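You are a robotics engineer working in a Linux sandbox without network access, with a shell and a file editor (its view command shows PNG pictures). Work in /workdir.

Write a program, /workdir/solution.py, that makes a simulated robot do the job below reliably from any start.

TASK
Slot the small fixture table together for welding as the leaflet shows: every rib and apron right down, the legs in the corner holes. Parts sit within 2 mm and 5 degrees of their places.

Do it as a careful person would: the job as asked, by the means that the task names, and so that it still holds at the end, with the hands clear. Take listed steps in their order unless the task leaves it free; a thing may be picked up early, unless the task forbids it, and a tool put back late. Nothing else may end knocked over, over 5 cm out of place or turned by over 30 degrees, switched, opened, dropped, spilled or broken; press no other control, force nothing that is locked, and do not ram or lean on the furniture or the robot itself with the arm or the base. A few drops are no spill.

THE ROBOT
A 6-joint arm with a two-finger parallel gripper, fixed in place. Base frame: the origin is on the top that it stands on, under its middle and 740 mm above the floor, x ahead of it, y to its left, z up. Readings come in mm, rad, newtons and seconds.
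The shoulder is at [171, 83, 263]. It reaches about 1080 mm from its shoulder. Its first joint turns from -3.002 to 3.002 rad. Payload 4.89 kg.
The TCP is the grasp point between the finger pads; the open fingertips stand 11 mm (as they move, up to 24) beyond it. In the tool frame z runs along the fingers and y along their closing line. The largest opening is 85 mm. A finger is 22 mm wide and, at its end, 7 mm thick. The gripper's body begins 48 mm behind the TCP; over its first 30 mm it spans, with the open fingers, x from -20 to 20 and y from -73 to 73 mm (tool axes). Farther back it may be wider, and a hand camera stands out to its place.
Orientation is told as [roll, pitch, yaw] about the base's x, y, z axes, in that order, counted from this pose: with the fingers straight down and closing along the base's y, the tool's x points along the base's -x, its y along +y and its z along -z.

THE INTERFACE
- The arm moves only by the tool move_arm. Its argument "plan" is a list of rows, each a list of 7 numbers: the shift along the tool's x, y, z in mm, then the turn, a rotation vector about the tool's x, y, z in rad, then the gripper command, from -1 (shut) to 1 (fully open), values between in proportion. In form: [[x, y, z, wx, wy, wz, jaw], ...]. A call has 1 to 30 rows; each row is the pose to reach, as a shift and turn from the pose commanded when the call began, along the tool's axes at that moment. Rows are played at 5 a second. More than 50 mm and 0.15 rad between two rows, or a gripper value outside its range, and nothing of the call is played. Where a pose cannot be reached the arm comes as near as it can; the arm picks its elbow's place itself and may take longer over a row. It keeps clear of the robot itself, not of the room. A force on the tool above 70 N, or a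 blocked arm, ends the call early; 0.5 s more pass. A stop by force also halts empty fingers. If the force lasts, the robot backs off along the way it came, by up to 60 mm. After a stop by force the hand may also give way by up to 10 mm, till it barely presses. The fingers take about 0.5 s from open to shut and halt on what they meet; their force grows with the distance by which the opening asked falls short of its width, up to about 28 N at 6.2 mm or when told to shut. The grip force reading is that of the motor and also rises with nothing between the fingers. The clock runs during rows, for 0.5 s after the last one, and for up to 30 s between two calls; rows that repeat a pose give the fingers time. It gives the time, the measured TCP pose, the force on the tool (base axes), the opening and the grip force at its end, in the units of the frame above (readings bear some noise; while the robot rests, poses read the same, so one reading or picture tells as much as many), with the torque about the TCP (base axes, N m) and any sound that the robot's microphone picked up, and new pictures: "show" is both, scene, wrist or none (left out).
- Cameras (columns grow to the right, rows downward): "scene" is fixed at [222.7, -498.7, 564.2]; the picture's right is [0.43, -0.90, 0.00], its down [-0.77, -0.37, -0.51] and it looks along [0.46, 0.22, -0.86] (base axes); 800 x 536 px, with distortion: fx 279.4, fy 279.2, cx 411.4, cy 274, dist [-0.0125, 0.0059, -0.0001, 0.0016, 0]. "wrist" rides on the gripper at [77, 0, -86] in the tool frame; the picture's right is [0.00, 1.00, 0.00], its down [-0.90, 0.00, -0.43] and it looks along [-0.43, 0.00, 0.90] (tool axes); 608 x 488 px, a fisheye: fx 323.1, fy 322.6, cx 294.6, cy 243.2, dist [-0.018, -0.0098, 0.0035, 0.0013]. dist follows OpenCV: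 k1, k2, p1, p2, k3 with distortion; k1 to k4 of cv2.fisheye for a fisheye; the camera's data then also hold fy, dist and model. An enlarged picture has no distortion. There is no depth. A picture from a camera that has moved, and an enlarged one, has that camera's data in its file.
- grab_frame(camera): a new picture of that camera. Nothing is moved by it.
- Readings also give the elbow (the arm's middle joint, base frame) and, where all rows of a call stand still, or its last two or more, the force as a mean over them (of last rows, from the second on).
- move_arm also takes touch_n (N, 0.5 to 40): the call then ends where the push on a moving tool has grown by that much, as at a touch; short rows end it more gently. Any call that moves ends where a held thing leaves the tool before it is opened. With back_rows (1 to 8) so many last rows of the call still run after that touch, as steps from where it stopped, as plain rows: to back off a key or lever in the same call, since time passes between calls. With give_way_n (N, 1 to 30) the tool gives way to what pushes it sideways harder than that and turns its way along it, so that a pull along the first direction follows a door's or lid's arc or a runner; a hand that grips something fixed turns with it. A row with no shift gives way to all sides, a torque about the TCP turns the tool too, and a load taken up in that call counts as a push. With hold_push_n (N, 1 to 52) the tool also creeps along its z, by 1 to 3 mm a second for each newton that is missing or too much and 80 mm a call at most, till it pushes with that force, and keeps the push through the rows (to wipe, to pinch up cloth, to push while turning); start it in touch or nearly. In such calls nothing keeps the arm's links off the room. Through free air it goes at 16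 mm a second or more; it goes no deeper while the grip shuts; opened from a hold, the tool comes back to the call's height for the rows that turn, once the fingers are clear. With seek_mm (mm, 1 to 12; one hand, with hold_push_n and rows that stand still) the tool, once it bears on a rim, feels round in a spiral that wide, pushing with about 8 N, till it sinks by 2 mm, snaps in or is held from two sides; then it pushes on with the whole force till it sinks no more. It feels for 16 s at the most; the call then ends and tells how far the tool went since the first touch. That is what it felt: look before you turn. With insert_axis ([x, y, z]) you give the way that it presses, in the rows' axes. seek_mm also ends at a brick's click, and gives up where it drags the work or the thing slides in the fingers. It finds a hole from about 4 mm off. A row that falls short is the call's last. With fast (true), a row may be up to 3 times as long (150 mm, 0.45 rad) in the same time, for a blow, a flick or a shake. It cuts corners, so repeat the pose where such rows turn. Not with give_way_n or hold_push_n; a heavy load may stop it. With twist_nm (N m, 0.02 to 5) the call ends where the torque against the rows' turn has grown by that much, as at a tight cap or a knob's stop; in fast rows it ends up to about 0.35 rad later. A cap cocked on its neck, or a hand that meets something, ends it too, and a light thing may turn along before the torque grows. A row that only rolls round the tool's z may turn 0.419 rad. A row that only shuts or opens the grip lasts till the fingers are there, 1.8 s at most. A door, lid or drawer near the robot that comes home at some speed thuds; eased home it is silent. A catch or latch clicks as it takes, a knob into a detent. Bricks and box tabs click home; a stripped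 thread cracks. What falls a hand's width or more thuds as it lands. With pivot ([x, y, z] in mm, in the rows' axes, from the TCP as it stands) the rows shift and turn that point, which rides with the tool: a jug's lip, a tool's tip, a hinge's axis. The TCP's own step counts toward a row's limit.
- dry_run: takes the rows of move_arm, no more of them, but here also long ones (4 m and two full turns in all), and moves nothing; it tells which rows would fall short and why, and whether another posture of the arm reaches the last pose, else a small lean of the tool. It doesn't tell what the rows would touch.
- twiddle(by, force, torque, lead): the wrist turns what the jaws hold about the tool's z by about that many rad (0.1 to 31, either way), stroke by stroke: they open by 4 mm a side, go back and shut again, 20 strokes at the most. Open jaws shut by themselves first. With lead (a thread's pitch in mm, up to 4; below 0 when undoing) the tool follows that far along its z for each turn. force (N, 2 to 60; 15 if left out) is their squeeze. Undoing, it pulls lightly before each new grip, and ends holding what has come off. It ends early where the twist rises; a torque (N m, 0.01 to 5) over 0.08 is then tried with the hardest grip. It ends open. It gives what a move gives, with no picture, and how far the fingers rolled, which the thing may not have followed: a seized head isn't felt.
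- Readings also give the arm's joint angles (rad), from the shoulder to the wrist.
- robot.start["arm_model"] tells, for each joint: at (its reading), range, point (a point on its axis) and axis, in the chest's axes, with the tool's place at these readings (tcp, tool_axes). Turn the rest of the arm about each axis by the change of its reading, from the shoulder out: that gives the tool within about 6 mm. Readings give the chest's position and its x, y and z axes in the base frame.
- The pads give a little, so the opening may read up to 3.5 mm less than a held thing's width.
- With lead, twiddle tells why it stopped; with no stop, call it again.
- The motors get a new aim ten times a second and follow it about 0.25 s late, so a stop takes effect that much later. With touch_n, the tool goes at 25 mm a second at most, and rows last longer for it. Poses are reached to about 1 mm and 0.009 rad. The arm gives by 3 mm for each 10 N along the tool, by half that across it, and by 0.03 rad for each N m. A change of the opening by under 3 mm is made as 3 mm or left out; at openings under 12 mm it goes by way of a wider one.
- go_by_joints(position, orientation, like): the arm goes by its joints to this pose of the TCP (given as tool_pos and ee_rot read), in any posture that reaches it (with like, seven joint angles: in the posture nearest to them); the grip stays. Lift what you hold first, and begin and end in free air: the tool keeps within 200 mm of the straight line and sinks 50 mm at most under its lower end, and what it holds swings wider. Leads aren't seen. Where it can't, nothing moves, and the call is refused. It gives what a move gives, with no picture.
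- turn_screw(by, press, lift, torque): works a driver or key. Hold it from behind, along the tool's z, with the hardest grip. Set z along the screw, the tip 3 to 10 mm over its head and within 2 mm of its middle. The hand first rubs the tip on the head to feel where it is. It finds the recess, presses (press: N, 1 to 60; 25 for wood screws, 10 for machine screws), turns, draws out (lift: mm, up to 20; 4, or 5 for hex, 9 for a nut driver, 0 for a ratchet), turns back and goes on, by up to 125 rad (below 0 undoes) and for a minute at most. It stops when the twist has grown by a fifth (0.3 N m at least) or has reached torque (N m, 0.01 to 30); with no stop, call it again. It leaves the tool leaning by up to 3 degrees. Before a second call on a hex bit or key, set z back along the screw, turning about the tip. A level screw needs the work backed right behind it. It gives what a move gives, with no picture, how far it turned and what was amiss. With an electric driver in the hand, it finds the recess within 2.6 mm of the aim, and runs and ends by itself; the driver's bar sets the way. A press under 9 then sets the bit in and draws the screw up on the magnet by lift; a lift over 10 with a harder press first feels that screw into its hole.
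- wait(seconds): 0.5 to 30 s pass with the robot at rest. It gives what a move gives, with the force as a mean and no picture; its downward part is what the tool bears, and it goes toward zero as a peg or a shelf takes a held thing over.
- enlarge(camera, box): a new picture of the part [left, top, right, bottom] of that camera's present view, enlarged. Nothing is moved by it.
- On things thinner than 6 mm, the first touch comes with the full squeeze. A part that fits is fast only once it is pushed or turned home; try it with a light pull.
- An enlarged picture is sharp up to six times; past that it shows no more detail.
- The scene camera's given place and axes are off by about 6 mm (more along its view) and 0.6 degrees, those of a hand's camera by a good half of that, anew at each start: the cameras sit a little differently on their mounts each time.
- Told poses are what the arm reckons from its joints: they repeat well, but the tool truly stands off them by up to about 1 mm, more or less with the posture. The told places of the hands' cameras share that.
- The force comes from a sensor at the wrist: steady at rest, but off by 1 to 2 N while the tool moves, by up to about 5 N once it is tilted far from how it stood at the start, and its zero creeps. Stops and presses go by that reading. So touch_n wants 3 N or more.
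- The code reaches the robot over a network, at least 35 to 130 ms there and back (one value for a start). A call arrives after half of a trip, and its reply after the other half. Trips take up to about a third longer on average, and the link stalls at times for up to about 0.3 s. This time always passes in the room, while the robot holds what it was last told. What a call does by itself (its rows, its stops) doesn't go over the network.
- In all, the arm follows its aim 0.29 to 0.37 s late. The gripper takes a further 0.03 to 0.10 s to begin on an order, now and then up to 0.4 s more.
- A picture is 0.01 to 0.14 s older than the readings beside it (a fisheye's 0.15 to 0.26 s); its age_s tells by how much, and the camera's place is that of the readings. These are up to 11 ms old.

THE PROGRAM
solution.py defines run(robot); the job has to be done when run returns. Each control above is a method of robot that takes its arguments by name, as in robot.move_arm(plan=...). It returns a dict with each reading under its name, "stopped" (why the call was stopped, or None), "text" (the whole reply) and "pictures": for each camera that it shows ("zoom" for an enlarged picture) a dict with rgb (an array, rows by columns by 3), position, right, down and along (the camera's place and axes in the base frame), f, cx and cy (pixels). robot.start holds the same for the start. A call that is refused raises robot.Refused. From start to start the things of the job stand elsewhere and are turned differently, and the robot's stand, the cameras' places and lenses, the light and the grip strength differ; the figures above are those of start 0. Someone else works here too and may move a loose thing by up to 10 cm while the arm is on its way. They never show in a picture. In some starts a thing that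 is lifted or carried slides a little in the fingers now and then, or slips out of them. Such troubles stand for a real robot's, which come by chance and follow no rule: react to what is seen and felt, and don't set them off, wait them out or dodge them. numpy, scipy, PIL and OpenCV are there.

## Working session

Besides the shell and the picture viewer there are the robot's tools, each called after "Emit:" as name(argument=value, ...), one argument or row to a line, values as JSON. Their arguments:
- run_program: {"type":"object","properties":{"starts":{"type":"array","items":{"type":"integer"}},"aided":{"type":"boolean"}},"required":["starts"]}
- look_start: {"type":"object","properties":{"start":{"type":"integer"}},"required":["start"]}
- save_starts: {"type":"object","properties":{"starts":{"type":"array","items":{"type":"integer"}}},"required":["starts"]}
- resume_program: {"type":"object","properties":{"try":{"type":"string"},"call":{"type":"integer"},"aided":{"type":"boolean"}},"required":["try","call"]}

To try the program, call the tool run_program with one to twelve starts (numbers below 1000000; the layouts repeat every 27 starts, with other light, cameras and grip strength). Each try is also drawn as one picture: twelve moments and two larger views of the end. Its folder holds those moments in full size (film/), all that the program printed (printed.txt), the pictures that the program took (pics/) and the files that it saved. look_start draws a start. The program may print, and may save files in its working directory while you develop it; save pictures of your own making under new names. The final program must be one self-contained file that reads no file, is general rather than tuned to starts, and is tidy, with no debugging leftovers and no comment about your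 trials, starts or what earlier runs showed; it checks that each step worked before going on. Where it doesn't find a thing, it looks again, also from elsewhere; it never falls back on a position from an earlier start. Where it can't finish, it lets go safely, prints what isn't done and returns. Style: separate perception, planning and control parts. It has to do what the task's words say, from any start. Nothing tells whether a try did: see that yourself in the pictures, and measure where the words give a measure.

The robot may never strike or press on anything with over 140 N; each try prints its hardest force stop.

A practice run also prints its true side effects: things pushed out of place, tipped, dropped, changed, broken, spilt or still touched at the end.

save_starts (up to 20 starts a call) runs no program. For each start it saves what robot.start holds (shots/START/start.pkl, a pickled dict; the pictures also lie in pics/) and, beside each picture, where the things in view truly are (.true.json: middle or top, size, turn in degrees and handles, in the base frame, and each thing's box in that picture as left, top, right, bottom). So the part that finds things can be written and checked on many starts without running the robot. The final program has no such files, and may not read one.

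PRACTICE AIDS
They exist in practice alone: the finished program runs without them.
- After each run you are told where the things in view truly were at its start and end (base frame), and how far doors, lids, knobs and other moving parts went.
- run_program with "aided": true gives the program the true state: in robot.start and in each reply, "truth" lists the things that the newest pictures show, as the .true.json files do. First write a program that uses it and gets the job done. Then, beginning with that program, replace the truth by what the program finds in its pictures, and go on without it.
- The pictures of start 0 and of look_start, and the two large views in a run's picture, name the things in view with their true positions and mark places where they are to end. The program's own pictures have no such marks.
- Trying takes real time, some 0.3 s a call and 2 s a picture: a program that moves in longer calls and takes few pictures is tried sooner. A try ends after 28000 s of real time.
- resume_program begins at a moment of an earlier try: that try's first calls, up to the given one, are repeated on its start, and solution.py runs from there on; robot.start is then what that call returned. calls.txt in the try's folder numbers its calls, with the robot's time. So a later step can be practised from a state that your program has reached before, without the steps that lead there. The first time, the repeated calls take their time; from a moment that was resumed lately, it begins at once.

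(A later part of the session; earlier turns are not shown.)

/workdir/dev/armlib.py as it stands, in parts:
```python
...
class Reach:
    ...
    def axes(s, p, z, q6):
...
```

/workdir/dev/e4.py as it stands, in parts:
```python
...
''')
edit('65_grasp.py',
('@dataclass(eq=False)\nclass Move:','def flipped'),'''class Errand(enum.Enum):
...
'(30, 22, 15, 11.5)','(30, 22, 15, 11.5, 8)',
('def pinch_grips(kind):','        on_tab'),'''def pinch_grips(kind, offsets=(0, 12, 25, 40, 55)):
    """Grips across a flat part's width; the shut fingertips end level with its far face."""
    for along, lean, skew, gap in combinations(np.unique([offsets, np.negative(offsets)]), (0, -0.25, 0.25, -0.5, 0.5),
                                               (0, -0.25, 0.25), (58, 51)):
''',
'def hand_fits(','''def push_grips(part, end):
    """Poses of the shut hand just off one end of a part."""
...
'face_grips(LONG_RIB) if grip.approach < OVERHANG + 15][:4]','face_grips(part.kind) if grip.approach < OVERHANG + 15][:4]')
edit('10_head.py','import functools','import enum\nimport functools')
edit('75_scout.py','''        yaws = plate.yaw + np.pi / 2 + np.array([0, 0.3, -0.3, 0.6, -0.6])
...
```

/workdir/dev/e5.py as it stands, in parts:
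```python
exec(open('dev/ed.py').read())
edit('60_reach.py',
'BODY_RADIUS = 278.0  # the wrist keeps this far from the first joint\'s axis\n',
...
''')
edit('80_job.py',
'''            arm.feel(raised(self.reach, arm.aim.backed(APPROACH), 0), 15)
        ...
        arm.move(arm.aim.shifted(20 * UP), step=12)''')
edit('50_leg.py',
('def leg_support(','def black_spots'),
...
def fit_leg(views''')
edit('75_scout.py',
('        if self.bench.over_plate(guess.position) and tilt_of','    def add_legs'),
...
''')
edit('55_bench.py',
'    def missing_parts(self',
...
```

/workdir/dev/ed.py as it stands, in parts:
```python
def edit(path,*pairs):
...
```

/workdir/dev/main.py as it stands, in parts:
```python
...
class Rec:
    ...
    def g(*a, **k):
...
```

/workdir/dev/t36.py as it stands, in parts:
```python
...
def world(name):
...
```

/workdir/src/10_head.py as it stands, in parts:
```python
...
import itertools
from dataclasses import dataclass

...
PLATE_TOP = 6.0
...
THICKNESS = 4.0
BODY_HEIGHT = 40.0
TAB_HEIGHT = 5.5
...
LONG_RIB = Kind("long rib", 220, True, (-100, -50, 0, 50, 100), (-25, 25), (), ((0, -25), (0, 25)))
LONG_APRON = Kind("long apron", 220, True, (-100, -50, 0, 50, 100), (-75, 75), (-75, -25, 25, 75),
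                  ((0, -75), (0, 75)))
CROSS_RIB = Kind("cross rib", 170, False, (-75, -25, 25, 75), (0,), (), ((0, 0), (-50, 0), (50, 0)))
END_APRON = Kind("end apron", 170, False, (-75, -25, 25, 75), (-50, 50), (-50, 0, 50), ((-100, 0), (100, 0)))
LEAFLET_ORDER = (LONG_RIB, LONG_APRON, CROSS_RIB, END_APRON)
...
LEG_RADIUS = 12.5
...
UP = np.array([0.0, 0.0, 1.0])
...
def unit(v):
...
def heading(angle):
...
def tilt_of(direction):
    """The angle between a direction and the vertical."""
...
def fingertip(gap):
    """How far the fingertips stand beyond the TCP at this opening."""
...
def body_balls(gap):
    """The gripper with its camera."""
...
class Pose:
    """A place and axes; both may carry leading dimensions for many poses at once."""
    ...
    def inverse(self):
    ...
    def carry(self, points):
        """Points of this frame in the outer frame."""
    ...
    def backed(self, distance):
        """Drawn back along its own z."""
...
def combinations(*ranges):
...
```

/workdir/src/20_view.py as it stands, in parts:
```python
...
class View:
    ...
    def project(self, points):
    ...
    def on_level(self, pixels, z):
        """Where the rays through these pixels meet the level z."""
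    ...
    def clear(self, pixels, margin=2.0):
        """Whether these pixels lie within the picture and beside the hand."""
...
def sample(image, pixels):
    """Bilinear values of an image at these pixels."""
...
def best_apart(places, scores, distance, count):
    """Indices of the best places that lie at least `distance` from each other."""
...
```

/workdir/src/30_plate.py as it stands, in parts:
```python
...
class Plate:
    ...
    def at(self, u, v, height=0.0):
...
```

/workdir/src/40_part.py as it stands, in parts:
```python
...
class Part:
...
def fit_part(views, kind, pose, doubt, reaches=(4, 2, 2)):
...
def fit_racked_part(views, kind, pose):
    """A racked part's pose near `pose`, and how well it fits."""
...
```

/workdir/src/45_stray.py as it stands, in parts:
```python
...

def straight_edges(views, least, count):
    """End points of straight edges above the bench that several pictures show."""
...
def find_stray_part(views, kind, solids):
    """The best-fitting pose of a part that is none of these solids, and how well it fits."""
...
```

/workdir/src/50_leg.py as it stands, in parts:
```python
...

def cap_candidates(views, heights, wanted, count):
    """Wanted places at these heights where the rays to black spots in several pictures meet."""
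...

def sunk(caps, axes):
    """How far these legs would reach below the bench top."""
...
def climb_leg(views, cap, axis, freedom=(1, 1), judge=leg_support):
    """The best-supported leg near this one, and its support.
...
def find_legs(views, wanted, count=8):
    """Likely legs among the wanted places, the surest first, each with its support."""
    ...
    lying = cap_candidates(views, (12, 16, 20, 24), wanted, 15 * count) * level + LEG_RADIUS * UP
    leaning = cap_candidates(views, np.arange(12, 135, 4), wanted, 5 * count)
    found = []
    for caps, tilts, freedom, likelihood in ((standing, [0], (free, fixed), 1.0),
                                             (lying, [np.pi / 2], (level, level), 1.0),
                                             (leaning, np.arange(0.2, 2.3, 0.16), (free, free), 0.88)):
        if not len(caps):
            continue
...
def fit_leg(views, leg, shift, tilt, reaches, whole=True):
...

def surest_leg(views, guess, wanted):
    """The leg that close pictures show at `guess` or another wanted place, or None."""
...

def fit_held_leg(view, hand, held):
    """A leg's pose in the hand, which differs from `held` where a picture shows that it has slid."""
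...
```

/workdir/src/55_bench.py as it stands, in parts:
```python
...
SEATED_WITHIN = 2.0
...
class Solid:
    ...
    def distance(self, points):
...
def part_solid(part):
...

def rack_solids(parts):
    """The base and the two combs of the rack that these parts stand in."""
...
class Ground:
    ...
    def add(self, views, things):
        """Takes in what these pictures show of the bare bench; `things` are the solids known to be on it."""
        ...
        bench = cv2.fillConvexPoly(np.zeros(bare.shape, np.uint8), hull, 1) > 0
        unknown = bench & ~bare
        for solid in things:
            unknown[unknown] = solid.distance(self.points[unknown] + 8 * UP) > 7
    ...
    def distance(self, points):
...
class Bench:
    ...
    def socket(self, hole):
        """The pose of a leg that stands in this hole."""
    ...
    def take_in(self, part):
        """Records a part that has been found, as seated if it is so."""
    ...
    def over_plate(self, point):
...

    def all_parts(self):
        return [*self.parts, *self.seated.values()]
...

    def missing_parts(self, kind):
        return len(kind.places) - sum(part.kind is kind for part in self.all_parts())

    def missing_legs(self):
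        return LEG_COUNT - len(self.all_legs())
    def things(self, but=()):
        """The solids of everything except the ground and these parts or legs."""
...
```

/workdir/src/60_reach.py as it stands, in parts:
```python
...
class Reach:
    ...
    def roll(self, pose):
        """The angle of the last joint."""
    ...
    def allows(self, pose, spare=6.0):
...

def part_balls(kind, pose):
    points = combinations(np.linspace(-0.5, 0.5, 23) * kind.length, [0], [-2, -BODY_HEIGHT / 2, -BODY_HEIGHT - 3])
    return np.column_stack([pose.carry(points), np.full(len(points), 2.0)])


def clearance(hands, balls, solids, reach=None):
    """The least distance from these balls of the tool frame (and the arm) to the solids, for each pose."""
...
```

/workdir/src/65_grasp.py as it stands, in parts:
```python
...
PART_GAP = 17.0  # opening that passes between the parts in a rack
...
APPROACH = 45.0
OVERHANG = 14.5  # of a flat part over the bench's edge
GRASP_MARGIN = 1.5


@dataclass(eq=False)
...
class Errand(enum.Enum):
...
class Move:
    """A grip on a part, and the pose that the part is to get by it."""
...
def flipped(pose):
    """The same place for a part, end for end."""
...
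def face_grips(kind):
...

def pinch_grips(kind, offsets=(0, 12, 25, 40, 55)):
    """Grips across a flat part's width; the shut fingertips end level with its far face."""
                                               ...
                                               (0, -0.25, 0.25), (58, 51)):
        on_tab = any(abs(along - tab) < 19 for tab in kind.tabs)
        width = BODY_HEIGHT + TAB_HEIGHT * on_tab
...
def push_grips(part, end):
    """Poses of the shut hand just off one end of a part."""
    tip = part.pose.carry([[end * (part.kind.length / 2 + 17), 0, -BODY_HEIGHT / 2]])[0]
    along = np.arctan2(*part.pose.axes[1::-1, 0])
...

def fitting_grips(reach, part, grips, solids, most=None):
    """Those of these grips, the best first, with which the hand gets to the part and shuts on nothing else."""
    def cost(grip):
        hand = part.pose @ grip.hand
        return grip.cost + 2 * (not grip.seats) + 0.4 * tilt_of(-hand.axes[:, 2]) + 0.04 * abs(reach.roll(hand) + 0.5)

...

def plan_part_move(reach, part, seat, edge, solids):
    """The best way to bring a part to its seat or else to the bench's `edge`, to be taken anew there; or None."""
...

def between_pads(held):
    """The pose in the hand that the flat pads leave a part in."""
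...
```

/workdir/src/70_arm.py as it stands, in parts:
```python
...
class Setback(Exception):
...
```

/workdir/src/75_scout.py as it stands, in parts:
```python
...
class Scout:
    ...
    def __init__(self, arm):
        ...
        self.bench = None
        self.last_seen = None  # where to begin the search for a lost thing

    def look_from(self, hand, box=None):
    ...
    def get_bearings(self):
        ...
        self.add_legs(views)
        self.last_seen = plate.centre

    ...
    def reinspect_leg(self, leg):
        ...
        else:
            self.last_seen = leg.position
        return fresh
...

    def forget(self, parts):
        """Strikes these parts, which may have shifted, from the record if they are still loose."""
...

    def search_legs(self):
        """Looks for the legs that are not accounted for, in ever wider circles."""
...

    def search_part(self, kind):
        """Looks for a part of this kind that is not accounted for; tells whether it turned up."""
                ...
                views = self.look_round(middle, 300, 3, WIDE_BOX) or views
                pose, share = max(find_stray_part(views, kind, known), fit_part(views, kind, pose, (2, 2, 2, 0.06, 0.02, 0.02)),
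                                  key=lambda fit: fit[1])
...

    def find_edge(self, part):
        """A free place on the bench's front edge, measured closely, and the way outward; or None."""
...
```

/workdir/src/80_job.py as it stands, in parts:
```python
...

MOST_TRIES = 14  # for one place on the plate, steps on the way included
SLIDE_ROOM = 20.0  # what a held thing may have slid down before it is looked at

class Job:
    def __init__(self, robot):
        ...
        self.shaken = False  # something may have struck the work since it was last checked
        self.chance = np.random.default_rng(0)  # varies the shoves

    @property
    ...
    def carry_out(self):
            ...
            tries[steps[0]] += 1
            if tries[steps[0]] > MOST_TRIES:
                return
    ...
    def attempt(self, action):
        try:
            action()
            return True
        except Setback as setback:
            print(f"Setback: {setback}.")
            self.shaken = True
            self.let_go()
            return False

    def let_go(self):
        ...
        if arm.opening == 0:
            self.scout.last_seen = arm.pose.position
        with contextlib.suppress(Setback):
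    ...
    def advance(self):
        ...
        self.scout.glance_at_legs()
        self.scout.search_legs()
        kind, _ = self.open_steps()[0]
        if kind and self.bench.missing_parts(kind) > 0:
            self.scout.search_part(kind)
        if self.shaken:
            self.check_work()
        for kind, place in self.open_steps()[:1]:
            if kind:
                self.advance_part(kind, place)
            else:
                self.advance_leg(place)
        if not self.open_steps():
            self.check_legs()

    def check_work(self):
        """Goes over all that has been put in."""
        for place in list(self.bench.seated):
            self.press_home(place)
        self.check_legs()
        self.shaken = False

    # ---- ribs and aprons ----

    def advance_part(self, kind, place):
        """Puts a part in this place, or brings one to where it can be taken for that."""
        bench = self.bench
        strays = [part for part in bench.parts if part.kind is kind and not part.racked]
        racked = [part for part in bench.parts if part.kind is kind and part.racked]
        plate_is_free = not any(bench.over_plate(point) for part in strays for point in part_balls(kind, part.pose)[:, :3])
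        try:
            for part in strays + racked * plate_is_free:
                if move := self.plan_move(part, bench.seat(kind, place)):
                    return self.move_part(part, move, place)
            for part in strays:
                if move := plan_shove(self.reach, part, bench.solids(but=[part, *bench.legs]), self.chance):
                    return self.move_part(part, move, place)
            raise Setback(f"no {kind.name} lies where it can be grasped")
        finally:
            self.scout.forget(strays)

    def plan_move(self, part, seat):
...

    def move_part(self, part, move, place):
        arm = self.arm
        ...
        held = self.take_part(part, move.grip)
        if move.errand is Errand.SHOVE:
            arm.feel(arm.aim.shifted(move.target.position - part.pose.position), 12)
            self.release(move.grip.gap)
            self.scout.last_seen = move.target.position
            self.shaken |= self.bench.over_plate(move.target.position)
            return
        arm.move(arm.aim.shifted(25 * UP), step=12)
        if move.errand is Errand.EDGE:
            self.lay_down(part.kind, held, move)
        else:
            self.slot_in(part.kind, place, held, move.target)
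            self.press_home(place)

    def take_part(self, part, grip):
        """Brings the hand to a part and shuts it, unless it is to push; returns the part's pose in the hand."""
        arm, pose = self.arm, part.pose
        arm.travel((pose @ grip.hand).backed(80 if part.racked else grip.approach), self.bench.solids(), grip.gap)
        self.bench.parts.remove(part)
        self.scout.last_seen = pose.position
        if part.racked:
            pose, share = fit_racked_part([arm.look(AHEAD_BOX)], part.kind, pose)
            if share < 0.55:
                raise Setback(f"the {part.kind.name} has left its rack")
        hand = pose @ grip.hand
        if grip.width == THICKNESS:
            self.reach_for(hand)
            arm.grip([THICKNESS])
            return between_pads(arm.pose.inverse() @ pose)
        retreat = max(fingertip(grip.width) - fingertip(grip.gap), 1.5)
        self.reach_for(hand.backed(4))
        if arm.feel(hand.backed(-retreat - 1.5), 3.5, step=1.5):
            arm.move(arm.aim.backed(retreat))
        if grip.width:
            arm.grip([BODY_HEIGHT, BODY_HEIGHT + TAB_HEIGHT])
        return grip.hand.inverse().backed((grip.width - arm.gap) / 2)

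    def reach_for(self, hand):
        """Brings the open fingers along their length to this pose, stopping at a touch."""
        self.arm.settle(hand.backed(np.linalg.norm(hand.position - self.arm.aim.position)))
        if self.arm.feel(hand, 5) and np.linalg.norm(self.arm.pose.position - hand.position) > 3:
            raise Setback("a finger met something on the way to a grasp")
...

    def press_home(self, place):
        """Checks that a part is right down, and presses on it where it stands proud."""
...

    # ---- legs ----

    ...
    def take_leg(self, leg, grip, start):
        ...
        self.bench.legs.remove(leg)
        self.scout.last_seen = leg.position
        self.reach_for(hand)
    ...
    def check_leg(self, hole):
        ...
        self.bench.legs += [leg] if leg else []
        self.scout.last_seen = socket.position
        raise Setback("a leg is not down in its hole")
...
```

View /workdir/dev/a.png

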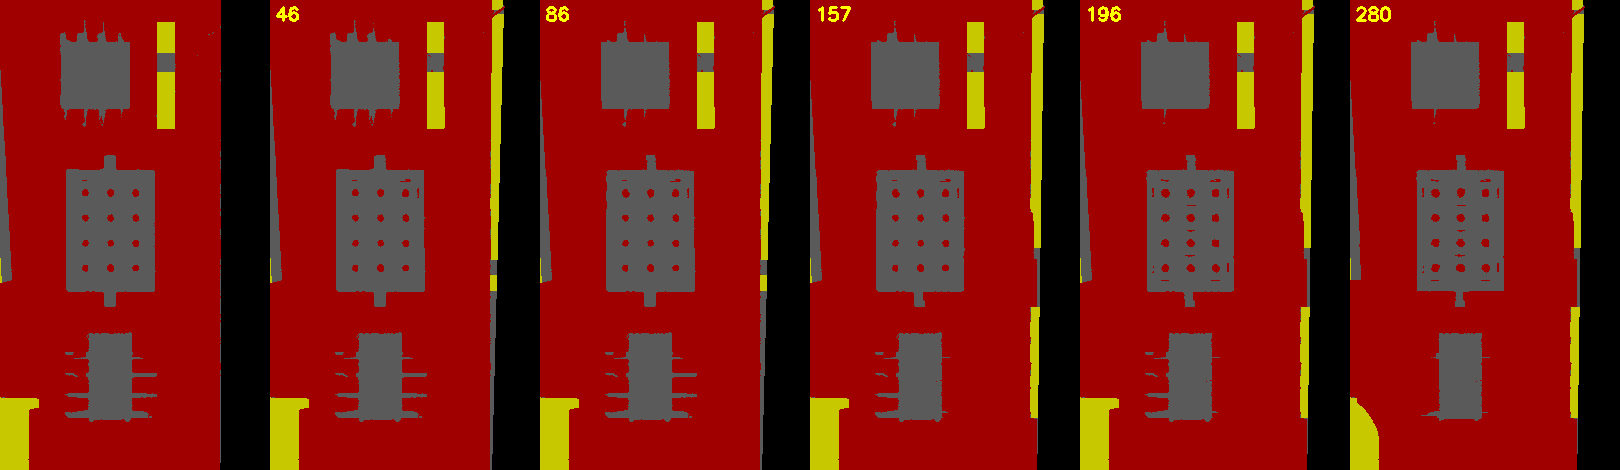

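```bash
cd /workdir; grep -n -E "SETBACK|plan_park|plan_leg|> P|find_legs" runs/018_start104/trace.txt | cut -c1-190| awk -F: '$1>78' | head -44; sed -n 125,178p src/40_part.py
```

```text
79: 267   654 plan_leg_move (Grip(P[-5.5 -0.  -3.6] z[ 0.26  0.   -0.97]), P[ 476.4 -837.8   81.9], P[ 380.4 -575.6   82. ]) [1.0s]
81: 273   674 SETBACK the held thing slipped in or out of the fingers [ 432.4 -716.9  173. ]
82: 284   699 find_legs ((P[ 446.3 -681.1   82.8], 0.80), (P[ 440.2 -735.4   87. ], 0.80), (P[ 478.5 -658.9   82. ], 0.77), (P[ 355.9 -627.2   96.8], 0.42), (P[ 358.3 -583.    67.2], 0.40), 
83: 288   708 surest_leg P[ 440.2 -735.4   87. ] -> P[ 446.7 -681.    81.8] [0. 0. 1.] [0.9s]
94: 324   796 find_legs ((P[ 440.3 -734.7   85.8], 0.79), (P[ 472.9 -955.4   80.7], 0.73), (P[ 479.3 -658.6   82.2], 0.72), (P[ 446.3 -681.5   82.2], 0.69), (P[ 415.9 -417.2   12.5], 0.55), 
95: 328   810 surest_leg P[ 440.3 -734.7   85.8] -> P[ 440.4 -735.4   87.3] [0. 0. 1.] [0.8s]
105: 354   873 surest_leg P[ 478.6 -659.    82. ] -> P[ 478.8 -659.    82.1] [0. 0. 1.] [0.8s]
106: 354   873 plan_leg_move (Grip(P[-0.  -0.  -2.9] z[ 0.  0. -1.]), P[ 478.8 -659.    82.1], P[ 380.4 -575.6   82. ]) [0.4s]
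108: 361   890 SETBACK the held thing slipped in or out of the fingers [ 455.  -638.4  164. ]
109: 372   913 find_legs ((P[ 446.2 -681.5   82. ], 0.77), (P[ 477.1 -657.6   81.6], 0.77), (P[ 440.5 -736.6   92.1], 0.55), (P[ 357.7 -591.8  118.1], 0.41), (P[ 361.7 -601.8   99.2], 0.41),
110: 376   922 surest_leg P[ 477.1 -657.6   81.6] -> P[ 446.6 -681.1   81.7] [0. 0. 1.] [0.7s]
121: 412  1018 find_legs ((P[ 472.8 -955.1   80.8], 0.73), (P[ 477.9 -656.9   81.5], 0.72), (P[ 446.7 -681.7   80.5], 0.68), (P[ 440.5 -732.5   82.5], 0.60), (P[ 413.9 -412.1   12.5], 0.50),
122: 416  1033 surest_leg P[ 477.9 -656.9   81.5] -> P[ 477.1 -657.5   82. ] [0. 0. 1.] [1.2s]
132: 441  1092 surest_leg P[ 472.3 -955.4   81.7] -> P[ 471.6 -955.3   81.7] [0. 0. 1.] [0.8s]
133: 441  1092 plan_leg_move (Grip(P[-12.1  -0.   -3.1] z[ 0.5   0.   -0.87]), P[ 471.6 -955.3   81.7], P[ 380.4 -575.6   82. ]) [0.4s]
137: 466  1148 surest_leg P[ 446.6 -681.3   81.7] -> P[ 477.2 -657.4   81.9] [0. 0. 1.] [1.4s]
138: 466  1148 SETBACK a leg is no longer where it was [ 446.5 -649.   181.3]
139: 475  1173 find_legs ((P[ 446.3 -681.2   81.9], 0.80), (P[ 477.  -657.3   81.7], 0.77), (P[ 439.5 -731.1   84. ], 0.48), (P[ 416.2 -481.2   12.5], 0.41), (P[ 376.1 -580.8  101.5], 0.38),
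140: 479  1183 surest_leg P[ 446.3 -681.2   81.9] -> P[ 477.2 -657.5   82.1] [0. 0. 1.] [1.4s]
150: 515  1275 find_legs ((P[ 478.1 -657.2   81.4], 0.71), (P[ 441.3 -734.6   87.3], 0.70), (P[ 446.6 -681.5   81.9], 0.64), (P[ 417.4 -418.5   12.5], 0.59), (P[ 418.2 -463.    12.5], 0.46),
151: 519  1290 surest_leg P[ 446.6 -681.5   81.9] -> P[ 477.  -657.5   82.1] [0. 0. 1.] [1.5s]
162: 552  1365 find_legs ((P[ 448.2 -680.9   81.2], 0.69), (P[ 477.7 -656.9   80.5], 0.65), (P[ 437.8 -736.5   86.4], 0.54), (P[ 451.1 -665.3  112.4], 0.44), (P[ 271.2 -534.5   95.7], 0.44),
163: 556  1378 surest_leg P[ 448.2 -680.9   81.2] -> P[ 476.9 -657.7   81.7] [0. 0. 1.] [0.7s]
164: 560  1386 surest_leg P[ 451.1 -665.3  112.4] -> P[ 476.9 -657.6   81.8] [0. 0. 1.] [0.7s]
179: 598  1474 surest_leg P[ 440.4 -735.4   87.3] -> P[ 440.5 -735.2   87.5] [0. 0. 1.] [1.0s]
180: 598  1474 plan_leg_move (Grip(P[-0.  -0.  -4.9] z[ 0.  0. -1.]), P[ 440.5 -735.2   87.5], P[ 280.4 -575.7   82. ]) [0.4s]
184: 624  1529 find_legs ((P[ 446.3 -681.1   81.4], 0.79), (P[ 477.2 -657.4   81.6], 0.77), (P[ 428.2 -657.5  127.8], 0.49), (P[ 350.8 -614.    75.8], 0.47), (P[ 329.5 -653.    12.5], 0.41),
185: 628  1540 surest_leg P[ 446.3 -681.1   81.4] -> P[ 446.5 -681.1   81.7] [0. 0. 1.] [1.5s]
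186: 632  1548 surest_leg P[ 477.1 -657.5   82. ] -> P[ 446.7 -681.1   81.7] [0. 0. 1.] [1.4s]
187: 632  1548 SETBACK a leg is no longer where it was [ 469.1 -625.9  181.1]
188: 641  1571 find_legs ((P[ 446.6 -680.8   82.1], 0.78), (P[ 477.  -657.5   81.8], 0.78), (P[ 380.9 -574.5  112.3], 0.38), (P[ 330.2 -643.    12.5], 0.37), (P[ 342.3 -612.3   51.2], 0.35),
189: 645  1581 surest_leg P[ 477.  -657.5   81.8] -> P[ 446.4 -681.2   82.1] [0. 0. 1.] [1.3s]
190: 649  1590 surest_leg P[ 380.9 -574.5  112.3] -> P[ 380.5 -575.5   82.6] [0. 0. 1.] [1.4s]
200: 682  1678 find_legs ((P[ 446.6 -680.5   82.2], 0.74), (P[ 477.3 -657.2   81.5], 0.70), (P[ 416.1 -417.    12.5], 0.57), (P[ 417.4 -526.6   12.5], 0.52), (P[ 418.1 -463.4   12.5], 0.46),
201: 686  1692 surest_leg P[ 477.3 -657.2   81.5] -> P[ 476.9 -657.6   81.9] [0. 0. 1.] [1.0s]
213: 715  1755 surest_leg P[ 446.5 -681.1   81.7] -> P[ 477.  -657.6   82.1] [0. 0. 1.] [1.0s]
214: 715  1755 SETBACK a leg is no longer where it was [ 446.4 -648.   181.4]
215: 724  1777 find_legs ((P[ 476.9 -657.5   82.1], 0.78), (P[ 446.3 -681.3   82.4], 0.77), (P[ 379.2 -578.9   86.4], 0.40), (P[ 299.  -605.1   70.2], 0.37), (P[ 341.2 -565.9   12.5], 0.37),
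216: 728  1786 surest_leg P[ 446.3 -681.3   82.4] -> P[ 446.5 -681.1   82.1] [0. 0. 1.] [0.9s]
228: 757  1850 surest_leg P[ 476.9 -657.6   81.9] -> P[ 476.9 -657.9   81.6] [0. 0. 1.] [1.1s]
229: 757  1850 plan_leg_move (Grip(P[-0.  -0.  -2.9] z[ 0.  0. -1.]), P[ 476.9 -657.9   81.6], P[ 380.2 -425.6   82. ]) [0.5s]
234: 780  1918 surest_leg P[ 446.5 -681.1   82.1] -> P[ 446.4 -681.4   81.8] [0. 0. 1.] [1.0s]
235: 780  1918 plan_leg_move (Grip(P[-0.  -0.  -4.9] z[ 0.  0. -1.]), P[ 446.4 -681.4   81.8], P[ 280.2 -425.7   82. ]) [0.4s]


def fit_held_part(view, kind, pose):
    """The pose of a part that is held edge-on below the camera and may have slid, and how well it fits.

    The width of its top face tells its height only roughly, so it counts as sunk only where that is plain.
    """
    found = best_change([view], kind, pose, 1.0,
                        [0], span(2.4, 0.12), np.arange(-24, 12, 1.5), [0], [0], span(0.008, 0.002))
    found = best_change([view], kind, found, 1.2, span(6, 0.3), [0], span(12 * kind.lengthwise, 0.5), [0], [0], [0])
    found, share = fit_part([view], kind, found, (2, 1, 2, 1e-4, 0.004, 0.005))
    risen = (pose.inverse() @ found).position[2]
    if risen > -2:
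        found, _ = fit_part([view], kind, found.backed(risen), (2, 1, 0.05, 1e-4, 0.004, 0.005))
    return found, share


def fit_seated_part(view, kind, seat):
    """The pose of a part in or over its seat in a picture from the side, and how well it fits."""
    pose = best_change([view], kind, seat, 1.2, [0], [0], np.arange(-1, 30, 0.6), [0], span(0.16, 0.006), [0])
    return fit_part([view], kind, pose, (1, 0.1, 3, 0.002, 0.03, 0.001))


def find_rack(views, plate, kinds):
    """The poses of the row of parts of these two kinds that stands in its rack."""
    length, count = kinds[0].length, sum(len(kind.places) for kind in kinds)
    angle = plate.yaw + (0 if kinds[0].lengthwise else np.pi / 2)
    grid = level_grid(plate.centre, (560, 560), 1.0, RACKED_TOP, angle)[:, ::4]
    support, seen = np.sum([edge_support(view, grid, heading(angle), 0.7) for view in views], 0, float)
    edge = support / np.maximum(seen, 2)
    face = np.minimum(np.roll(edge, 2, 0), np.roll(edge, -2, 0))
    within, round_about = (ndimage.uniform_filter1d(face, int(size / 8) * 2 + 1, 1) for size in (length, length + 60))
    part = ndimage.maximum_filter1d(within - 0.5 * round_about, 3, 0)
    offsets = (np.arange(count) - (count - 1) / 2) * RACK_PITCH
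    row = sum(np.roll(part, int(offset), 0) for offset in offsets)
    middle = grid[np.unravel_index(np.argmax(row), row.shape)]
    return [Pose(middle + offset * heading(angle + np.pi / 2), turn(UP * angle)) for offset in offsets]


def fit_racked_part(views, kind, pose):
    """A racked part's pose near `pose`, and how well it fits."""
    pose = best_change(views, kind, pose, 1.0, span(12, 1), span(4, 0.4), [0], [0], [0], span(0.02, 0.01))
    return fit_part(views, kind, pose, (3, 2, 0.3, 0.004, 0.003, 0.02))


def hole_support(view, apron, pose):
    """How well a picture from the side shows an apron's holes in a part at this pose."""
    points, normals, _ = part_outline(apron, 8.0)
    rims = slice(-8 * len(apron.holes), None)
    face = points[rims] + [0, np.sign(camera_in(pose, view)[1]) * THICKNESS / 2, 0]
    support, seen = edge_support(view, pose.carry(face), pose.swing(np.cross([0, 1.0, 0], normals[rims])), 1.2)
    return support.sum() / max(seen.sum(), 8)
```

```bash
cd /workdir; cat > dev/e6.py <<'E'
exec(open('dev/ed.py').read())
edit('50_leg.py',
('def cap_candidates(','def sunk('),
'''def cap_candidates(views, heights, wanted, count, radius=0.0):
    """Wanted places at these heights where the rays to black spots in several pictures meet.

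    With `radius`, the spots are taken to lie that much nearer to each camera than the place itself.
    """
    def nearer(view, places):
        return radius * unit((view.position - places) * [1, 1, 0])

    maps, peaks = zip(*map(black_spots, views))
    spots = [(view, view.on_level(pixels, z)) for view, pixels in zip(views, peaks) for z in heights]
    places = np.concatenate([places - nearer(view, places) for view, places in spots])
    places = places[wanted(places)]
    if not len(places):
        return places
    pixels = [view.project(places + nearer(view, places)) for view in views]
    seen = np.array([view.clear(p) for view, p in zip(views, pixels)])
    values = np.array([sample(spots, p) for spots, p in zip(maps, pixels)])
    scores = (np.sqrt(values) * seen).sum(0) / np.maximum(seen.sum(0), 2)
    return places[best_apart(places, scores, 8, count)]


''',
'''    leaning = cap_candidates(''','''    inverted = cap_candidates(views, (3, 9, 15), wanted, 20 * count, LEG_RADIUS) - UP
    leaning = cap_candidates(''',
'''                                             (lying, [np.pi / 2], (level, level), 1.0),
''','''                                             (lying, [np.pi / 2], (level, level), 1.0),
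                                             (inverted, [np.pi], (free, fixed), 1.0),
''',
('def surest_leg(','def fit_held_leg'),
'''def surest_leg(views, guess, wanted, known):
    """The leg, other than a known one, that close pictures show at `guess` or another wanted place; or None."""
    guesses = [climb_leg(views, guess.position, guess.axes[:, 2], (1, 0)), *find_legs(views, wanted, 3)]
    fits = [(*fit_leg(views, leg, 2, 0.05, (5, 3, 2)), support) for leg, support in guesses]
    scores = [(share + support / 2) * (not known(leg)) - 0.002 * np.linalg.norm(leg.position - guess.position)
              for leg, share, support in fits]
    if max(scores) < 0.92:
        return None
    leg = fits[np.argmax(scores)][0]
    return Pose(leg.position, np.eye(3)) if tilt_of(leg.axes[:, 2]) < 0.025 else leg


''')
edit('55_bench.py',
'''        unknown = bench & ~bare
''','''        bench[:, bare.shape[1] - int(np.median(np.argmax(bare[bare.any(1), ::-1], 1))):] = False
        unknown = bench & ~bare
''',
'''    def all_parts(self):''',
'''    def strays(self):
        return [part for part in self.parts if not part.racked]

    def clutter(self):
        """The stray parts that lie on the work."""
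        return [part for part in self.strays() if any(map(self.over_plate, part.pose.carry(part_points(part.kind))))]

    def all_parts(self):''',
'''def rack_solids(''','''def part_points(kind):
    """Points all along a part's top edge, middle and bottom edge."""
    return combinations(np.linspace(-0.5, 0.5, 23) * kind.length, [0], [-2, -BODY_HEIGHT / 2, -BODY_HEIGHT - 3])


def rack_solids(''')
edit('60_reach.py',
('def part_balls(','def clearance'),
'''def part_balls(kind, pose):
    points = pose.carry(part_points(kind))
    return np.column_stack([points, np.full(len(points), THICKNESS / 2)])


''')
edit('65_grasp.py',
('def pinch_grips(','        on_tab ='),
'''def pinch_grips(kind):
    """Grips across a flat part's width; the shut fingertips end level with its far face."""
    offsets = np.array([0, 12, 25, 40, 55, *(kind.length / 2 - np.array([30, 20, 10, 3]))])
    for along, lean, skew, gap in combinations(np.unique([offsets, -offsets]), (0, -0.25, 0.25, -0.5, 0.5),
                                               (0, -0.25, 0.25), (58, 51)):
''',
('def fitting_grips(','        hand = part.pose @ grip.hand\n        if (hand_fits'),
'''def fitting_grips(reach, part, grips, solids, whim=lambda: 0.0):
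    """Those of these grips, the best first, with which the hand gets to the part and shuts on nothing else.

    `whim` gives what to add to each grip's cost, to vary the choice.
    """
    def cost(grip):
        hand = part.pose @ grip.hand
        return (grip.cost + 2 * (not grip.seats) + 0.4 * tilt_of(-hand.axes[:, 2]) + 0.04 * abs(reach.roll(hand) + 0.5)
                + whim())

    for grip in sorted((grip for grip in grips if (part.pose @ grip.hand).axes[2, 2] < 0.1), key=cost):
''',
('def plan_part_move(','def between_pads'),
'''def plan_part_move(reach, part, seat, edge, solids, whim):
    """The best way to bring a part to its `seat` or else to the bench's `edge`, either of which may be None."""
    grips = [grip for grip in face_grips(part.kind) if edge or grip.seats] + [*(pinch_grips(part.kind) if edge else ())]
    for grip in fitting_grips(reach, part, grips, solids, whim):
        seats = (seat, flipped(seat)) if seat and grip.seats else ()
        for target in sorted(seats, key=lambda pose: abs(reach.roll(pose @ grip.hand) + 0.5)):
            if hand_fits(reach, target @ grip.hand, PART_GAP, solids, 70):
                return Move(grip, target, Errand.SEAT)
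        for target in overhanging(*edge) if edge else ():
            hand = (target @ grip.hand).shifted(2 * UP * (grip.width > THICKNESS))
            if hand_fits(reach, hand, grip.gap, solids, 60, grip.approach):
                return Move(grip, target, Errand.EDGE)
    return None


def plan_shove(reach, part, solids, whim):
    """A push on one end that slides a part out from beside whatever keeps the fingers off it; or None."""
    along, points = unit(part.pose.axes[:, 0] * [1, 1, 0]), part.pose.carry(part_points(part.kind))
    moves = []
    for end, length in combinations((-1, 1), (20, 35, 55, 80, 110)):
        way = np.outer(np.linspace(0, -end * length, 12), along)
        room = np.array([solid.distance(points + way[:, None] + UP).min(1) for solid in solids])
        if (room.min(1) < np.minimum(room[:, 0], 2) - 1.5).any():
            continue
        for grip in fitting_grips(reach, part, push_grips(part, end), solids):
            hands = (part.pose @ grip.hand).backed(np.full(len(way), 2)).shifted(way)
            if reach.allows(hands).all() and clearance(hands, body_balls(grip.gap), solids, reach).min() > 0.5:
                shoved = Part(part.kind, part.pose.shifted(way[-1]))
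                middles = (grip for grip in pinch_grips(part.kind) if grip.cost < 2.2)
                easiest = next(fitting_grips(reach, shoved, middles, solids), None)
                cost = (easiest.cost if easiest else 4) + length / 100 + 3 * whim()
                moves.append((cost, Move(grip, shoved.pose, Errand.SHOVE)))
                break
    return min(moves, key=lambda move: move[0])[1] if moves else None


def plan_righting(reach, part, solids):
    """A wide grip by which the fingers set a part upright that leans in its slots, or None."""
    grips = (replace(grip, gap=28) for grip in face_grips(part.kind) if grip.gap == PART_GAP)
    return next(fitting_grips(reach, part, grips, solids), None)


''')
edit('10_head.py','from dataclasses import dataclass','from dataclasses import dataclass, replace')
edit('75_scout.py',
'''        self.last_seen = None  # where to begin the search for a lost thing
''','''        self.leads = []  # where things have lately been lost sight of, the latest first

    def note(self, place):
        """Keeps a place in mind for the next search."""
        self.leads = [place, *(lead for lead in self.leads if np.linalg.norm(lead - place) > 60)][:4]
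''',
'        self.last_seen = plate.centre','        self.note(plate.centre)',
'surest_leg(views, guess, wanted)','surest_leg(views, guess, wanted, self.bench.knows)',
'            self.last_seen = leg.position','            self.note(leg.position)',
('    def forget(','    def search_legs'),
'''    def forget_near(self, part):
        """Strikes a stray part from the record, with all others that may shift when it is moved."""
        points = part.pose.carry(part_points(part.kind))
        for other in self.bench.strays():
            if part_solid(other).distance(points).min() < 25:
                self.bench.parts.remove(other)
                self.note(other.pose.backed(BODY_HEIGHT / 2).position)

    def search_places(self):
        """Places to search: the leads, then round the latest, then all over the bench."""
        leads = [lead * [1, 1, 0] for lead in self.leads]
        near = [leads[0] + 130 * heading(angle) for angle in np.arange(4) * np.pi / 2]
        far = [self.bench.plate.at(u, v, -PLATE_TOP) for u in np.arange(-450, 451, 180) for v in (60, -120)]
        far.sort(key=lambda place: np.linalg.norm(place - leads[0]))
        return [place + 20 * UP for place in (*leads, *filter(self.bench.ground.holds, near + far))]

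''',
('    def search_part(','    def find_edge'),
'''    def search_parts(self):
        """Looks for the ribs and aprons that are not accounted for."""
        for place in self.search_places():
            while self.bench.missing_kinds() and (part := self.find_part_near(place)):
                self.bench.take_in(part)

    def find_part_near(self, place):
        """A missing part that lies near this place, or None."""
        def best_fit(views):
            fits = [(kind, *find_stray_part(views, kind, known)) for kind in self.bench.missing_kinds() if len(views) > 1]
            return max(fits, key=lambda fit: fit[2], default=(None, None, 0))

        known = [self.bench.fixtures[0], *map(part_solid, self.bench.all_parts())]
        views = self.look_round(place, 300, 3, WIDE_BOX)
        kind, pose, share = best_fit(views)
        if share > 0.45 and np.linalg.norm((middle := pose.backed(BODY_HEIGHT / 2).position) - place) > 45:
            views = self.look_round(middle, 300, 3, WIDE_BOX) or views
            kind, pose, share = max(best_fit(views), (kind, *fit_part(views, kind, pose, STRAY_DOUBT)), key=lambda fit: fit[2])
        if share < 0.68:
            return None
        self.bench.ground.add(views, [*self.bench.things(), part_solid(Part(kind, pose))])
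        return Part(kind, pose)

''')
edit('45_stray.py','def straight_edges(','STRAY_DOUBT = (2, 2, 2, 0.06, 0.02, 0.02)\n\n\ndef straight_edges(',
'fit_part(views, kind, pose, (2, 2, 2, 0.06, 0.02, 0.02))','fit_part(views, kind, pose, STRAY_DOUBT)')
edit('55_bench.py',
('    def missing_parts(','    def missing_legs'),
'''    def missing_kinds(self):
        return [kind for kind in LEAFLET_ORDER if sum(part.kind is kind for part in self.all_parts()) < len(kind.places)]

''')
edit('80_job.py',
'MOST_TRIES = 14  # for one place on the plate, steps on the way included\n',
'MOST_TRIES = 20  # for one place on the plate, steps on the way included\nMOST_SETBACKS = 8  # in a row\n',
'''        self.chance = np.random.default_rng(0)  # varies the shoves
''','''        self.setbacks = 0  # in a row
        self.chance = np.random.default_rng(0)

    def whim(self):
        """A random cost that grows with the setbacks, so that a plan that fails is not simply repeated."""
        return self.chance.uniform(0, 0.4 * max(self.setbacks - 1, 0))
''',
'            if tries[steps[0]] > MOST_TRIES:','            if tries[steps[0]] > MOST_TRIES or self.setbacks >= MOST_SETBACKS:',
'''            action()
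            return True''','''            action()
            self.setbacks = 0
            return True''',
'''            self.shaken = True
            self.let_go()''','''            self.shaken = True
            self.setbacks += 1
            self.let_go()''',
'''            self.scout.last_seen = arm.pose.position''','''            self.scout.note(arm.pose.position)''',
('        self.scout.search_legs()','    def move_part'),
'''        self.scout.search_legs()
        self.scout.search_parts()
        if self.shaken:
            self.check_work()
        for kind, place in self.open_steps()[:1]:
            if clutter := self.bench.clutter():
                self.advance_part(clutter, kind, place)
            elif kind:
                parts = sorted((part for part in self.bench.parts if part.kind is kind), key=lambda part: part.racked)
                self.advance_part(parts, kind, place)
            else:
                self.advance_leg(place)
        if not self.open_steps():
            self.check_legs()

    def check_work(self):
        """Goes over all that has been put in; while a stray part lies on it, nothing is given up for lost."""
        cluttered = bool(self.bench.clutter())
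        for place, part in list(self.bench.seated.items()):
            if not self.press_home(part) and not cluttered:
                self.unseat(place)
        self.check_legs()
        self.shaken = cluttered

    # ---- ribs and aprons ----

    def advance_part(self, parts, kind, place):
        """Puts one of these parts in this place for its kind, or brings one to where it can be taken for that."""
        def to_seat(part):
            return part.kind is kind and plan_part_move(self.reach, part, seat, None, solids(part), self.whim)

        def to_edge(part):
            edge = not part.racked and self.scout.find_edge(part)
            return edge and plan_part_move(self.reach, part, None, edge, solids(part), self.whim)

        def aside(part):
            return not part.racked and plan_shove(self.reach, part, solids(part), self.whim)

        def solids(part):
            return self.bench.solids(but=[part, *self.bench.legs])

        seat = kind and self.bench.seat(kind, place)
        for plan in (aside, to_edge, to_seat) if self.setbacks in (3, 6) else (to_seat, to_edge, aside):
            for part in parts:
                if move := plan(part):
                    return self.move_part(part, move, place)
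        for part in parts:
            self.scout.forget_near(part)
        raise Setback("no part that is wanted lies where it can be grasped")

''',
('        if move.errand is Errand.SHOVE:','    def reach_for'),
'''        if move.errand is Errand.SHOVE:
            self.shove(part, move)
            return
        if arm.feel(arm.aim.shifted(25 * UP), 20, step=5):
            raise Setback(f"the {part.kind.name} is stuck")
        if move.errand is Errand.EDGE:
            self.lay_down(part.kind, held, move)
            return
        self.slot_in(part.kind, place, held, move.target)
        if not self.press_home(self.bench.seated[place]):
            self.unseat(place)

    def take_part(self, part, grip):
        """Brings the hand to a part and shuts it, unless it is to push; returns the part's pose in the hand."""
        arm, pose = self.arm, part.pose
        arm.travel((pose @ grip.hand).backed(80 if part.racked else grip.approach), self.bench.solids(), grip.gap)
        self.bench.parts.remove(part)
        self.scout.forget_near(part)
        self.scout.note(pose.backed(BODY_HEIGHT / 2).position)
        if part.racked:
            pose, share = fit_racked_part([arm.look(AHEAD_BOX)], part.kind, pose)
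            if share < 0.55:
                raise Setback(f"the {part.kind.name} has left its rack")
        hand = pose @ grip.hand
        if grip.width == THICKNESS:
            self.reach_for(hand)
            arm.grip([THICKNESS])
            return between_pads(arm.pose.inverse() @ pose)
        retreat = max(fingertip(grip.width) - fingertip(grip.gap), 1.5)
        self.reach_for(hand.backed(4))
        if arm.feel(hand.backed(-retreat - 1.5), 3.5, step=1.5):
            arm.move(arm.aim.backed(retreat))
        if grip.width:
            arm.grip([BODY_HEIGHT, BODY_HEIGHT + TAB_HEIGHT])
        return grip.hand.inverse().backed((grip.width - arm.gap) / 2)

    def shove(self, part, move):
        """Slides a part along with the shut fingers, which stand just off its end."""
        start = self.arm.pose.position
        self.arm.feel(self.arm.aim.shifted(move.target.position - part.pose.position + SHOVE_RUN_UP
                                           * unit(move.target.position - part.pose.position)), 12)
        shifted = np.linalg.norm(self.arm.pose.position - start) > SHOVE_RUN_UP + 5
        self.release(move.grip.gap)
        if not shifted:
            raise Setback(f"the {part.kind.name} does not slide")
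        self.shaken |= self.bench.over_plate(part.pose.position)

''',
'''        self.scout.last_seen = move.target.position

''','''        self.scout.note(move.target.backed(BODY_HEIGHT / 2).position)

''',
('    def press_home(','    # ---- legs'),
'''    def press_home(self, part):
        """Tells whether a part is right down in its place, after righting it and pressing on it if need be."""
        ends = np.outer((-0.5, 0.5), [part.kind.length, 0, 0])
        may_lean = all(other.kind.lengthwise for other in self.bench.seated.values())
        forces = [15, 25, 35]
        while True:
            pose = self.scout.gauge(part)
            rises = (pose.carry(ends) - part.pose.carry(ends))[:, 2] if pose else np.full(2, np.inf)
            if np.abs(rises).max() < SEATED_WITHIN:
                return True
            if may_lean:
                may_lean = False
                self.right(part)
            elif not (pose and forces and self.press(part, pose.carry(0.74 * ends)[np.argmax(rises)], forces.pop(0))):
                return False

    def right(self, part):
        """Shuts the fingers on a seated part and so sets it upright."""
        if grip := plan_righting(self.reach, part, self.bench.solids(but=[part])):
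            hand = part.pose @ grip.hand
            self.arm.travel(hand.backed(APPROACH + 10), self.bench.solids(), grip.gap)
            self.arm.settle(hand.backed(APPROACH + 10))
            if not self.arm.feel(hand, 5):
                self.arm.open(0.0)
            self.release(grip.gap)

    def press(self, part, point, force):
        """Presses on this point of a part's top edge, if the hand gets there; tells whether it did."""
        if hand := plan_press(self.reach, part.pose, point, self.bench.solids(but=[part])):
            self.arm.travel(hand.shifted(35 * UP), self.bench.solids(), 0.0)
            self.arm.feel(hand.shifted((part.pose.position[2] - point[2] - force / 3) * UP), force, step=2.5)
            self.arm.move(hand.shifted(35 * UP), step=15)
        return bool(hand)

    def unseat(self, place):
        part = self.bench.seated.pop(place)
        self.scout.note(part.pose.position)
        raise Setback(f"a {part.kind.name} is not down in its place")

''',
'        self.scout.last_seen = leg.position','        self.scout.note(leg.position)',
'        self.scout.last_seen = socket.position','        self.scout.note(socket.position)')
edit('65_grasp.py','GRASP_MARGIN = 1.5\n','GRASP_MARGIN = 1.5\nSHOVE_RUN_UP = 8.0\n',
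'(part.kind.length / 2 + 17)','(part.kind.length / 2 + SHOVE_RUN_UP + 9)')
E
python dev/e6.py; grep -n "last_seen\|missing_parts" src/*.py
cat > dev/t43.py <<'E'
__name__='x'; exec(open('dev/t36.py').read())
z=lambda:0.
def show(m): return m and (m.errand.name,round(m.grip.cost,2),m.grip.width,m.grip.hand.position.round(),m.target.position.round())
o,R,B=world('018_start100')
B.parts=[p for p in B.parts if p.kind is END_APRON]
for ns in ((176,178,180),(235,237,239)):
    pose,sh=find_stray_part([at(o,n) for n in ns],CROSS_RIB,[B.fixtures[0],*map(part_solid,B.all_parts())]); P=Part(CROSS_RIB,pose)
    t=time.time(); e=choose_edge(R,B,P); print(show(plan_part_move(R,P,None,e,B.solids(B.legs),z)),time.time()-t); t=time.time(); print(show(plan_shove(R,P,B.solids(B.legs),z)),time.time()-t)
o,R,B=world('018_start107'); B.parts=[p for p in B.parts if p.pose.position[0]<240 and p.kind is LONG_APRON or not p.kind.lengthwise]
for p in LONG_RIB.places: B.seated[p]=Part(LONG_RIB,B.seat(LONG_RIB,p))
pose,sh=find_stray_part([at(o,n) for n in (117,119,121)],LONG_APRON,[B.fixtures[0],*map(part_solid,B.all_parts())]); P=Part(LONG_APRON,pose); B.parts.append(P); print(len(B.clutter()))
S=B.solids([P,*B.legs])
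print(show(plan_part_move(R,P,B.seat(LONG_APRON,(0,-75)),None,S,z)),show(plan_part_move(R,P,None,choose_edge(R,B,P),S,z)))
for s in B.seated.values(): g=plan_righting(R,s,B.solids([s])); print(g and g.hand.position.round())
o,R,B=world('018_start106'); B.legs=[]; B.parts=[]
sc=Scout.__new__(Scout); sc.bench=B
E=[e['n'] for e in o['log'][282:500] if e['call'] in('enlarge','grab_frame') and e['tag'] in('search_legs/look_round/look_from','search_legs/survey/overview/look_at/look_from')]
for ns in (E[:3],E[3:8]):
    t=time.time(); print(ns,[(l.position.round(),l.axes[2,2].round(1),round(s,2)) for l,s in find_legs([at(o,n) for n in ns],sc.is_new_leg)][:6],time.time()-t)
E
python dev/t43.py
```

```text
None 1.2847709655761719
('SHOVE', np.float64(0.0), 0.0, array([-102.,  -23.,  -13.]), array([ 392., -297.,   37.])) 1.9856822490692139
('EDGE', np.float64(1.5), 40.0, array([ 75., -21., -20.]), array([ 516., -359.,    2.])) 0.5839917659759521
('SHOVE', np.float64(0.0), 0.0, array([-102.,  -23.,  -12.]), array([ 382., -298.,   38.])) 2.3194141387939453
1
None ('EDGE', np.float64(2.1), 45.5, array([ 80.,  13., -17.]), array([ 514., -359.,    2.]))
[-4.  0. 13.]
[-4.  0. -6.]
[289, 291, 293] [(array([ 334., -484.,  131.]), np.float64(-0.7), np.float64(0.43)), (array([ 355., -394.,   12.]), np.float64(0.0), np.float64(0.42)), (array([ 257., -468.,   12.]), np.float64(0.0), np.float64(0.42)), (array([ 243., -436.,    4.]), np.float64(-1.0), np.float64(0.42)), (array([ 377., -468.,  132.]), np.float64(-0.3), np.float64(0.42)), (array([ 310., -431.,   76.]), np.float64(-0.1), np.float64(0.4))] 2.9274160861968994
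[330, 332, 334, 336, 338] [(array([ 492., -821.,   82.]), np.float64(1.0), np.float64(0.7)), (array([ 499., -730.,   82.]), np.float64(1.0), np.float64(0.66)), (array([ 492., -905.,   83.]), np.float64(1.0), np.float64(0.66)), (array([ 374., -363.,  122.]), np.float64(-0.1), np.float64(0.51)), (array([ 289., -493.,   12.]), np.float64(0.0), np.float64(0.45)), (array([ 341., -458.,   89.]), np.float64(1.0), np.float64(0.43))] 4.821369171142578
```

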